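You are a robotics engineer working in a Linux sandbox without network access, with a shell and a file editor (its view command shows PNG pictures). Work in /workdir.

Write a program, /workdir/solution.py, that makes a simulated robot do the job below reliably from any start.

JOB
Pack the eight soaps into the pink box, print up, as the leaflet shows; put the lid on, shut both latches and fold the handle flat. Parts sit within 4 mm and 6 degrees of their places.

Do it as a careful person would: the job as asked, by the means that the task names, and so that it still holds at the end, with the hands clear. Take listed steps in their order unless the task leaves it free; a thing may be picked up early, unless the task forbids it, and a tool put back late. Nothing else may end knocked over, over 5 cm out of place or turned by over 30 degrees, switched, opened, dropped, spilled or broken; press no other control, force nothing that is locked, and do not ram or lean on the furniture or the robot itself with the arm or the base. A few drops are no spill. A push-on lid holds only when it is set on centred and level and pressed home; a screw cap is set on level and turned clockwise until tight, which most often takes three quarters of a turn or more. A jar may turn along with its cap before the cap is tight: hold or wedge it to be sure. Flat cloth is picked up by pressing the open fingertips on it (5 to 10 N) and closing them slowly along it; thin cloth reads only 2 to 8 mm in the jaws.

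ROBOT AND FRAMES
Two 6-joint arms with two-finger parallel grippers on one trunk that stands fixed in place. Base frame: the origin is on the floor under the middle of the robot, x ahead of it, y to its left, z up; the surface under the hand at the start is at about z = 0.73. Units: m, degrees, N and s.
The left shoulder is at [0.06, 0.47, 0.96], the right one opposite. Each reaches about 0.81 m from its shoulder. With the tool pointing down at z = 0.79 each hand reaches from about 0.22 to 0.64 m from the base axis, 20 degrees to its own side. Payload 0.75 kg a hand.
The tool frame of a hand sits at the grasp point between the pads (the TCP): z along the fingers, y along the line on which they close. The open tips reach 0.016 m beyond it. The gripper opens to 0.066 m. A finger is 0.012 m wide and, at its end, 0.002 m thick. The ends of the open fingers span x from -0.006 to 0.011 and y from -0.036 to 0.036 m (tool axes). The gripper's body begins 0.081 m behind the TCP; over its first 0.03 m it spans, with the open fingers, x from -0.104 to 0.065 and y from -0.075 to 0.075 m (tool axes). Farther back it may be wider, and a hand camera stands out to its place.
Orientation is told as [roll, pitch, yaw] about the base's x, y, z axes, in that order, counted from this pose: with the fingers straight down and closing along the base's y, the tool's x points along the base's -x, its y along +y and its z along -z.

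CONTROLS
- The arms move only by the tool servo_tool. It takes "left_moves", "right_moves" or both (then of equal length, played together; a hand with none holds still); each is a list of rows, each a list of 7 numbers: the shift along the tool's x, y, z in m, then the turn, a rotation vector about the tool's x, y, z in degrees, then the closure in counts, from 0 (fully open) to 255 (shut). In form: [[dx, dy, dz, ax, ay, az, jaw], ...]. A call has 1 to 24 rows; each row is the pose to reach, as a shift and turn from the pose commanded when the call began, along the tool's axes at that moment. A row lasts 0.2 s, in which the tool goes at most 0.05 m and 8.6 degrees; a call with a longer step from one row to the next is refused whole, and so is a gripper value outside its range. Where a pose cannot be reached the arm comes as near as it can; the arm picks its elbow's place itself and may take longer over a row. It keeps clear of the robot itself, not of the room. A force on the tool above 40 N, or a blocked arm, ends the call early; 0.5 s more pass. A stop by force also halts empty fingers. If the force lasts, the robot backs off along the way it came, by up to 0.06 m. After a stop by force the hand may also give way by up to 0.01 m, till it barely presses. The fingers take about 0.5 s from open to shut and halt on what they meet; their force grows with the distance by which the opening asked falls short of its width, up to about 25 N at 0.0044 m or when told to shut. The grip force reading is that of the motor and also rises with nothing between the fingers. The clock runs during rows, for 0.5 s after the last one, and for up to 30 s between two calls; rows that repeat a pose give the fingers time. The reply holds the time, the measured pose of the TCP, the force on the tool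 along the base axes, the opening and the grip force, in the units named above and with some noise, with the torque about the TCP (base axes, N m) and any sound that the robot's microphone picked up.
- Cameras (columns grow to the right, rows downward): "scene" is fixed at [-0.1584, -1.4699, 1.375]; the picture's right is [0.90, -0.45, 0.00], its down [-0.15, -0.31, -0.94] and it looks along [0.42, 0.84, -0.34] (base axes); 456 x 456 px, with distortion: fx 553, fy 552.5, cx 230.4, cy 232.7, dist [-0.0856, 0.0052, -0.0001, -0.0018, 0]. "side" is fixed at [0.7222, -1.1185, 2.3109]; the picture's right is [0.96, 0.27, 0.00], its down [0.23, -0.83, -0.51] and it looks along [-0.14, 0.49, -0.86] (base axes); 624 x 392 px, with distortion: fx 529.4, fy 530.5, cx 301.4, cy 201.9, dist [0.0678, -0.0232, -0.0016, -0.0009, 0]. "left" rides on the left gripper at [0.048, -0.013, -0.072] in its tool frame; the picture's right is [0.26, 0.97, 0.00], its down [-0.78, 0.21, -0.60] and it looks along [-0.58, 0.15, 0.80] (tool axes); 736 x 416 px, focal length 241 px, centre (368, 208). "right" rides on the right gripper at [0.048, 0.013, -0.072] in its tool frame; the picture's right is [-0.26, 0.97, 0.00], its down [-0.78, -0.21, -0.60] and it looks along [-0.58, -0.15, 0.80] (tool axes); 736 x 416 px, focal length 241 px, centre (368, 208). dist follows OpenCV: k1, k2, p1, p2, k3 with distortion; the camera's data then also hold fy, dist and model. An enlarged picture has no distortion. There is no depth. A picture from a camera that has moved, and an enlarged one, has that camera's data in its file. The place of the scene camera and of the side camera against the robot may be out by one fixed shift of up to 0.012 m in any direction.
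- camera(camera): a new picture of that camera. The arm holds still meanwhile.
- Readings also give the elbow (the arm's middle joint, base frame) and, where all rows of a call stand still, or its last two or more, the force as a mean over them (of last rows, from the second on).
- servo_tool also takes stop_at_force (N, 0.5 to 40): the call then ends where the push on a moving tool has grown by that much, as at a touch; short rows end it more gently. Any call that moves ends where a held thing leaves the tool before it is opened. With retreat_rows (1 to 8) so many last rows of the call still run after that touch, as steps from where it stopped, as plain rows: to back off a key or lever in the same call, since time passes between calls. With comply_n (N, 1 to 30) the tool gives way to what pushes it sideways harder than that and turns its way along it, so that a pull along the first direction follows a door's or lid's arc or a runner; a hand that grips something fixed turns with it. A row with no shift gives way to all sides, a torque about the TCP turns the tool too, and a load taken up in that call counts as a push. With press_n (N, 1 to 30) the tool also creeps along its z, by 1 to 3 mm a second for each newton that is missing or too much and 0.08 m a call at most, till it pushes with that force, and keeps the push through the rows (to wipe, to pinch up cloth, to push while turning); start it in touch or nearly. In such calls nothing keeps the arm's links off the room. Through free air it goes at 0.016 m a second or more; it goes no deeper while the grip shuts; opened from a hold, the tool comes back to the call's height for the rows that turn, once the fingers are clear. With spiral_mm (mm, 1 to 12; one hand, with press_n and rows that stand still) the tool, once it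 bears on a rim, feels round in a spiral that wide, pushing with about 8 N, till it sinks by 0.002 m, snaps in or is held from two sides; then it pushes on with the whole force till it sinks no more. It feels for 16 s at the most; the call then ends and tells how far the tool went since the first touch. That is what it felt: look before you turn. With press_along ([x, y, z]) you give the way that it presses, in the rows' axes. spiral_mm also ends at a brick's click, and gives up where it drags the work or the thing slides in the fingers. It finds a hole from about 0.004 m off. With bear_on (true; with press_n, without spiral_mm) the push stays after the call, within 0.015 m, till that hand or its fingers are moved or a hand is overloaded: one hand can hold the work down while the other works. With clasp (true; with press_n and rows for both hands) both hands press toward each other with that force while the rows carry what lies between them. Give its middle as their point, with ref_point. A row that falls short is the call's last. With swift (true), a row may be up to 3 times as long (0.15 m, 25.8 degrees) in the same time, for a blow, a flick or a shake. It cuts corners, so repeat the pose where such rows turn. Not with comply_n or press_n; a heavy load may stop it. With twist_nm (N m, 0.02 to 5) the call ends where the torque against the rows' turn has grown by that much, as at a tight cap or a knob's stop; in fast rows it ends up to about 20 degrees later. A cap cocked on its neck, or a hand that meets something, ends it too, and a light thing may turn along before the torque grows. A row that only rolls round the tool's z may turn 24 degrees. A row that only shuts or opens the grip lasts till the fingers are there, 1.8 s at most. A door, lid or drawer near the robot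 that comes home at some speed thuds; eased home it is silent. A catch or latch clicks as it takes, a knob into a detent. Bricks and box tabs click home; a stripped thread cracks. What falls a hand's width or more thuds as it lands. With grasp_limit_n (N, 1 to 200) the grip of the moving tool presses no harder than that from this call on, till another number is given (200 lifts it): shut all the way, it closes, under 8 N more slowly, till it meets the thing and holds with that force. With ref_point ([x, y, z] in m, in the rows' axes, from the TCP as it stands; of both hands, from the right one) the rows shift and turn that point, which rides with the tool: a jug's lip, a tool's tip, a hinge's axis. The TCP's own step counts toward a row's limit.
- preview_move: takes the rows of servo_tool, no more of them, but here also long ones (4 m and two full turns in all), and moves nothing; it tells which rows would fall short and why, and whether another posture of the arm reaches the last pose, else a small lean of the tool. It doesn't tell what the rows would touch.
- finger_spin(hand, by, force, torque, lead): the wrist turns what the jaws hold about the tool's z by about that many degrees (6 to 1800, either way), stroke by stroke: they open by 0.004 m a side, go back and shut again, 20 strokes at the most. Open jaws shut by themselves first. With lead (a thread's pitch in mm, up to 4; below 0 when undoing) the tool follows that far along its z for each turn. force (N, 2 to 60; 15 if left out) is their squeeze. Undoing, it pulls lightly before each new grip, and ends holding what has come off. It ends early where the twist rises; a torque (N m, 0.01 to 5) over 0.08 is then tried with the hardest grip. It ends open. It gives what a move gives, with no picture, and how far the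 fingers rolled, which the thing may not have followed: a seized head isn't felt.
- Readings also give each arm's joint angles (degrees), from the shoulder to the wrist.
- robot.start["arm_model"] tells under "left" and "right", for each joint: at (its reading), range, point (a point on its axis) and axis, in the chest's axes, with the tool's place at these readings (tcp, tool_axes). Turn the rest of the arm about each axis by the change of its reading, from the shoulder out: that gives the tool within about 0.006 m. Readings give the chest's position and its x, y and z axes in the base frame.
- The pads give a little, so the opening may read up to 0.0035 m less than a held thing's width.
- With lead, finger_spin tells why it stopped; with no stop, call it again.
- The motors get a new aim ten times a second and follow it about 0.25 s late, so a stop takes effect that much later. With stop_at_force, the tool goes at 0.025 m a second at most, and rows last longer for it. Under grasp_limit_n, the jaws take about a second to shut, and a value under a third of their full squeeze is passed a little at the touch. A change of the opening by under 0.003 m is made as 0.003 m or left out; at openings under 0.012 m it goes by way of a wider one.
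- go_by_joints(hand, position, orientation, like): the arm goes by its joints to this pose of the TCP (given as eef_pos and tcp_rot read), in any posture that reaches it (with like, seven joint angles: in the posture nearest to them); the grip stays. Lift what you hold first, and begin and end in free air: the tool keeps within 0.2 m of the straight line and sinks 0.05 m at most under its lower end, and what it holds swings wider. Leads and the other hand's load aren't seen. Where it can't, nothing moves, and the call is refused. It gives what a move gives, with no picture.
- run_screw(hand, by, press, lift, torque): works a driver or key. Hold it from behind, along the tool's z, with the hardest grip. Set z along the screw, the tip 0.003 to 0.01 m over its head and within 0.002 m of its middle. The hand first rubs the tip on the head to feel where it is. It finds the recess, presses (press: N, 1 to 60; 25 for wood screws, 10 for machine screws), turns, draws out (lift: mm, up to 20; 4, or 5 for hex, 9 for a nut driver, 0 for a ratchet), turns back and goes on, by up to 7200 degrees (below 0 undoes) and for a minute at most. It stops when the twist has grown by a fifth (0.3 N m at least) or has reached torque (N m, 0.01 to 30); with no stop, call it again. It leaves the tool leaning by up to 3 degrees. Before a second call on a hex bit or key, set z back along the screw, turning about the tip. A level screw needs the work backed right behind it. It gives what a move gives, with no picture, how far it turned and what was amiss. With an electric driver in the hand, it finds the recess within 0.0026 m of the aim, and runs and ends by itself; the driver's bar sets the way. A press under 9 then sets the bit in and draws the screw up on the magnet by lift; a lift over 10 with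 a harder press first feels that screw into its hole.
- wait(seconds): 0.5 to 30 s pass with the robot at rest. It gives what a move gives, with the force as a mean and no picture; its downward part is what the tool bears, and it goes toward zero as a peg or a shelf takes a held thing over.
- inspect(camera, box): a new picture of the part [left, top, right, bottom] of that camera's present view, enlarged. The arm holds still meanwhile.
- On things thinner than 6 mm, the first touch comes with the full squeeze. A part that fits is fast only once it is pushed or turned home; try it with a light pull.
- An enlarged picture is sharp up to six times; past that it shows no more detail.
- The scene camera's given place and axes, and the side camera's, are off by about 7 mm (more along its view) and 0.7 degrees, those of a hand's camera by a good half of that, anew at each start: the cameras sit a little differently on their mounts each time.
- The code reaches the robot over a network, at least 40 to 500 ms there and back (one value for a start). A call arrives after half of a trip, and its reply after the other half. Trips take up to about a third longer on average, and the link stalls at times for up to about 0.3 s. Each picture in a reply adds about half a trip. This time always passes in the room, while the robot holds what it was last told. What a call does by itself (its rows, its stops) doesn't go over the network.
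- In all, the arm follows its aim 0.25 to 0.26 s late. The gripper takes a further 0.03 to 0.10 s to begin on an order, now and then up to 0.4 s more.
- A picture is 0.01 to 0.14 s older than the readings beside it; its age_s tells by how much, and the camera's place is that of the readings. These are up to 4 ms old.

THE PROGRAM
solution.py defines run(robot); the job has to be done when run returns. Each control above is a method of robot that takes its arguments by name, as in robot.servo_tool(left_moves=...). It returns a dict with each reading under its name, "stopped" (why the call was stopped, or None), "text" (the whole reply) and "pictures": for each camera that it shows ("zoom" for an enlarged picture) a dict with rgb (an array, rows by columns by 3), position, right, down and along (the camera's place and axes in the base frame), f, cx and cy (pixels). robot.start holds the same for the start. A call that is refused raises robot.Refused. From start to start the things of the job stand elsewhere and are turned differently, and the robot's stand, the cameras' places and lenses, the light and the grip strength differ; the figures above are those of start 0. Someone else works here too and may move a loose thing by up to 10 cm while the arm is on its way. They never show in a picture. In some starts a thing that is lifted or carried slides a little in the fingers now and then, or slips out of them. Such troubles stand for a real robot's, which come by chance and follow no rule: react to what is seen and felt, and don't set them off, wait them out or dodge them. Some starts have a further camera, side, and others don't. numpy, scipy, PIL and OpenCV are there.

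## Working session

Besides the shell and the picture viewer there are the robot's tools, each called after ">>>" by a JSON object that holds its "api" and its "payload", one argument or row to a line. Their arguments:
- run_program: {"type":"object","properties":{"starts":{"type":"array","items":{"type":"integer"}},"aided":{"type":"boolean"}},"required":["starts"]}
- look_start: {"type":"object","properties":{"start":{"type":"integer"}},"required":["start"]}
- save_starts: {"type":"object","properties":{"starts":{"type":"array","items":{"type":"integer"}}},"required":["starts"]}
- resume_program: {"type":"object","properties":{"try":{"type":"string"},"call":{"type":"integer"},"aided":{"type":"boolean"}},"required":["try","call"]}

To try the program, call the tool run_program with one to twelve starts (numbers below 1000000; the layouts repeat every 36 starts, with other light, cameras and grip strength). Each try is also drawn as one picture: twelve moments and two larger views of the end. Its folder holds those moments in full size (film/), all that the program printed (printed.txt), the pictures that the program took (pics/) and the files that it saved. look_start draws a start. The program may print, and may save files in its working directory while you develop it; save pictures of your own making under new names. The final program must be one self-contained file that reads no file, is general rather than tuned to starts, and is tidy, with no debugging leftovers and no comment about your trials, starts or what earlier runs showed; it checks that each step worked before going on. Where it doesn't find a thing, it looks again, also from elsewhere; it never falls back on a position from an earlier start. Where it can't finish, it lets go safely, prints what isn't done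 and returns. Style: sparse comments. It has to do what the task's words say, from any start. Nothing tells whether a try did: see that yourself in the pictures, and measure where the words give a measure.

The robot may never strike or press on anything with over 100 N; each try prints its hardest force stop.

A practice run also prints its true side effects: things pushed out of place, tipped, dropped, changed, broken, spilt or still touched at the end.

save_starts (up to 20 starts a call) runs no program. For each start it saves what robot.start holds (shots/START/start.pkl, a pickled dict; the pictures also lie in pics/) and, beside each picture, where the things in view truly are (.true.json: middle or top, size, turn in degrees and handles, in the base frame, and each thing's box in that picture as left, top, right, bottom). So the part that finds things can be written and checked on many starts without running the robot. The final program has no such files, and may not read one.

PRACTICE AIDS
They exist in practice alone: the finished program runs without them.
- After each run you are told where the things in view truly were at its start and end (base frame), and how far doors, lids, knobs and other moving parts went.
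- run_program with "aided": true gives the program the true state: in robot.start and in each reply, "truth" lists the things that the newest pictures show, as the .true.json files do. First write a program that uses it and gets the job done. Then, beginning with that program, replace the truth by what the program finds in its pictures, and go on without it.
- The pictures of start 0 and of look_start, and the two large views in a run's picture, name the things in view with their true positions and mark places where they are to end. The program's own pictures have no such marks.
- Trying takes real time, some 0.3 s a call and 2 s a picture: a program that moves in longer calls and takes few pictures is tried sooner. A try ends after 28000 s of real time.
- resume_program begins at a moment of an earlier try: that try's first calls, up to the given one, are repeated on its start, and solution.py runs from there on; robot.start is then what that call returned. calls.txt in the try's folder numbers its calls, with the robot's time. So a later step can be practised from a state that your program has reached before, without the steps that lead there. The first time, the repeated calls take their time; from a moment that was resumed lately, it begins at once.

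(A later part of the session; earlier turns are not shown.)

View /workdir/pics/ends_046.png

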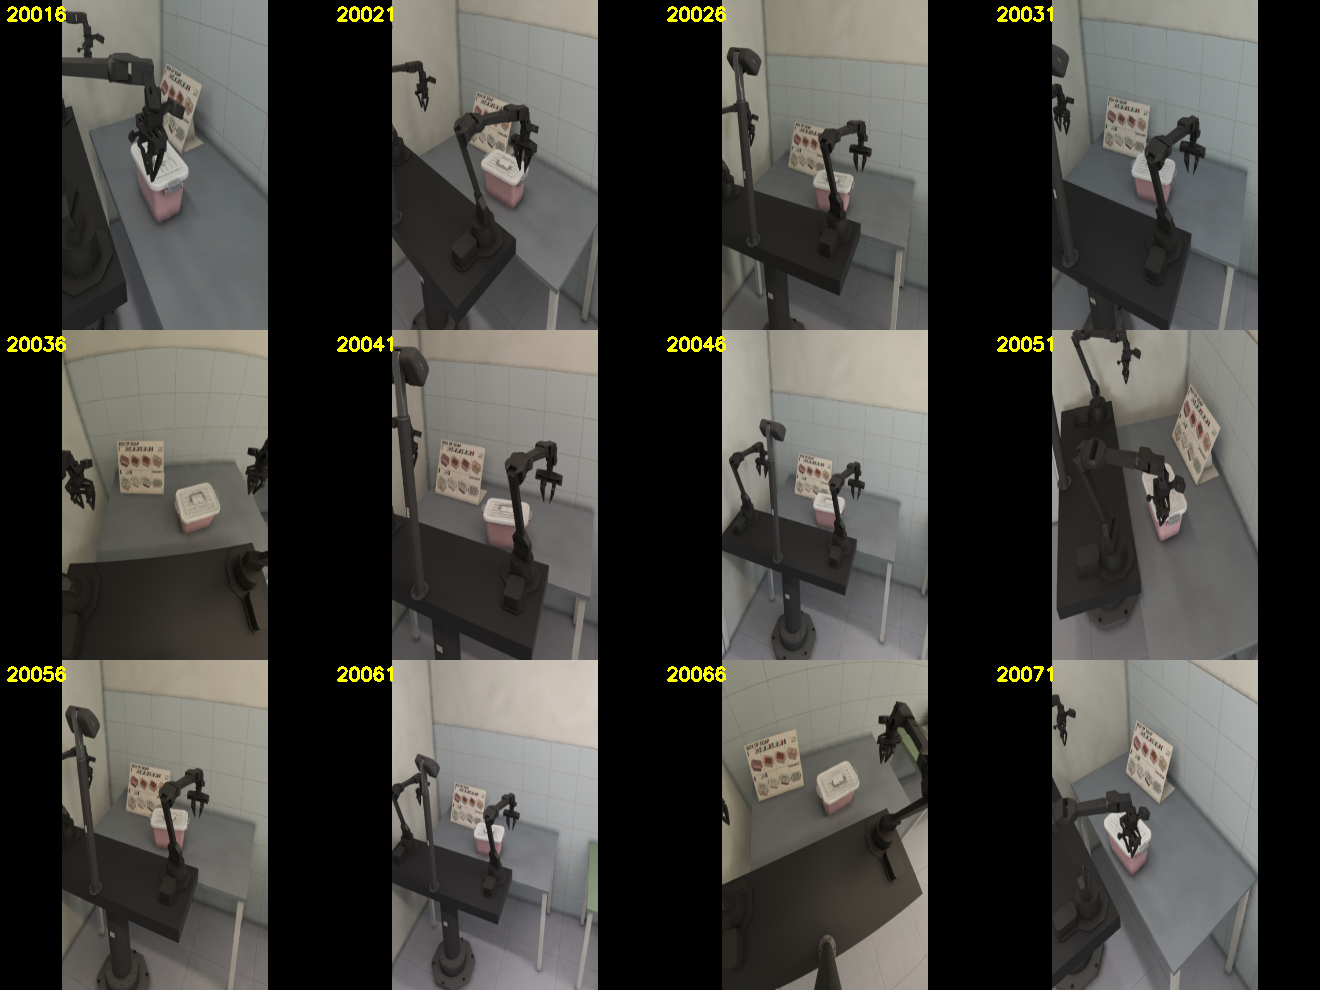

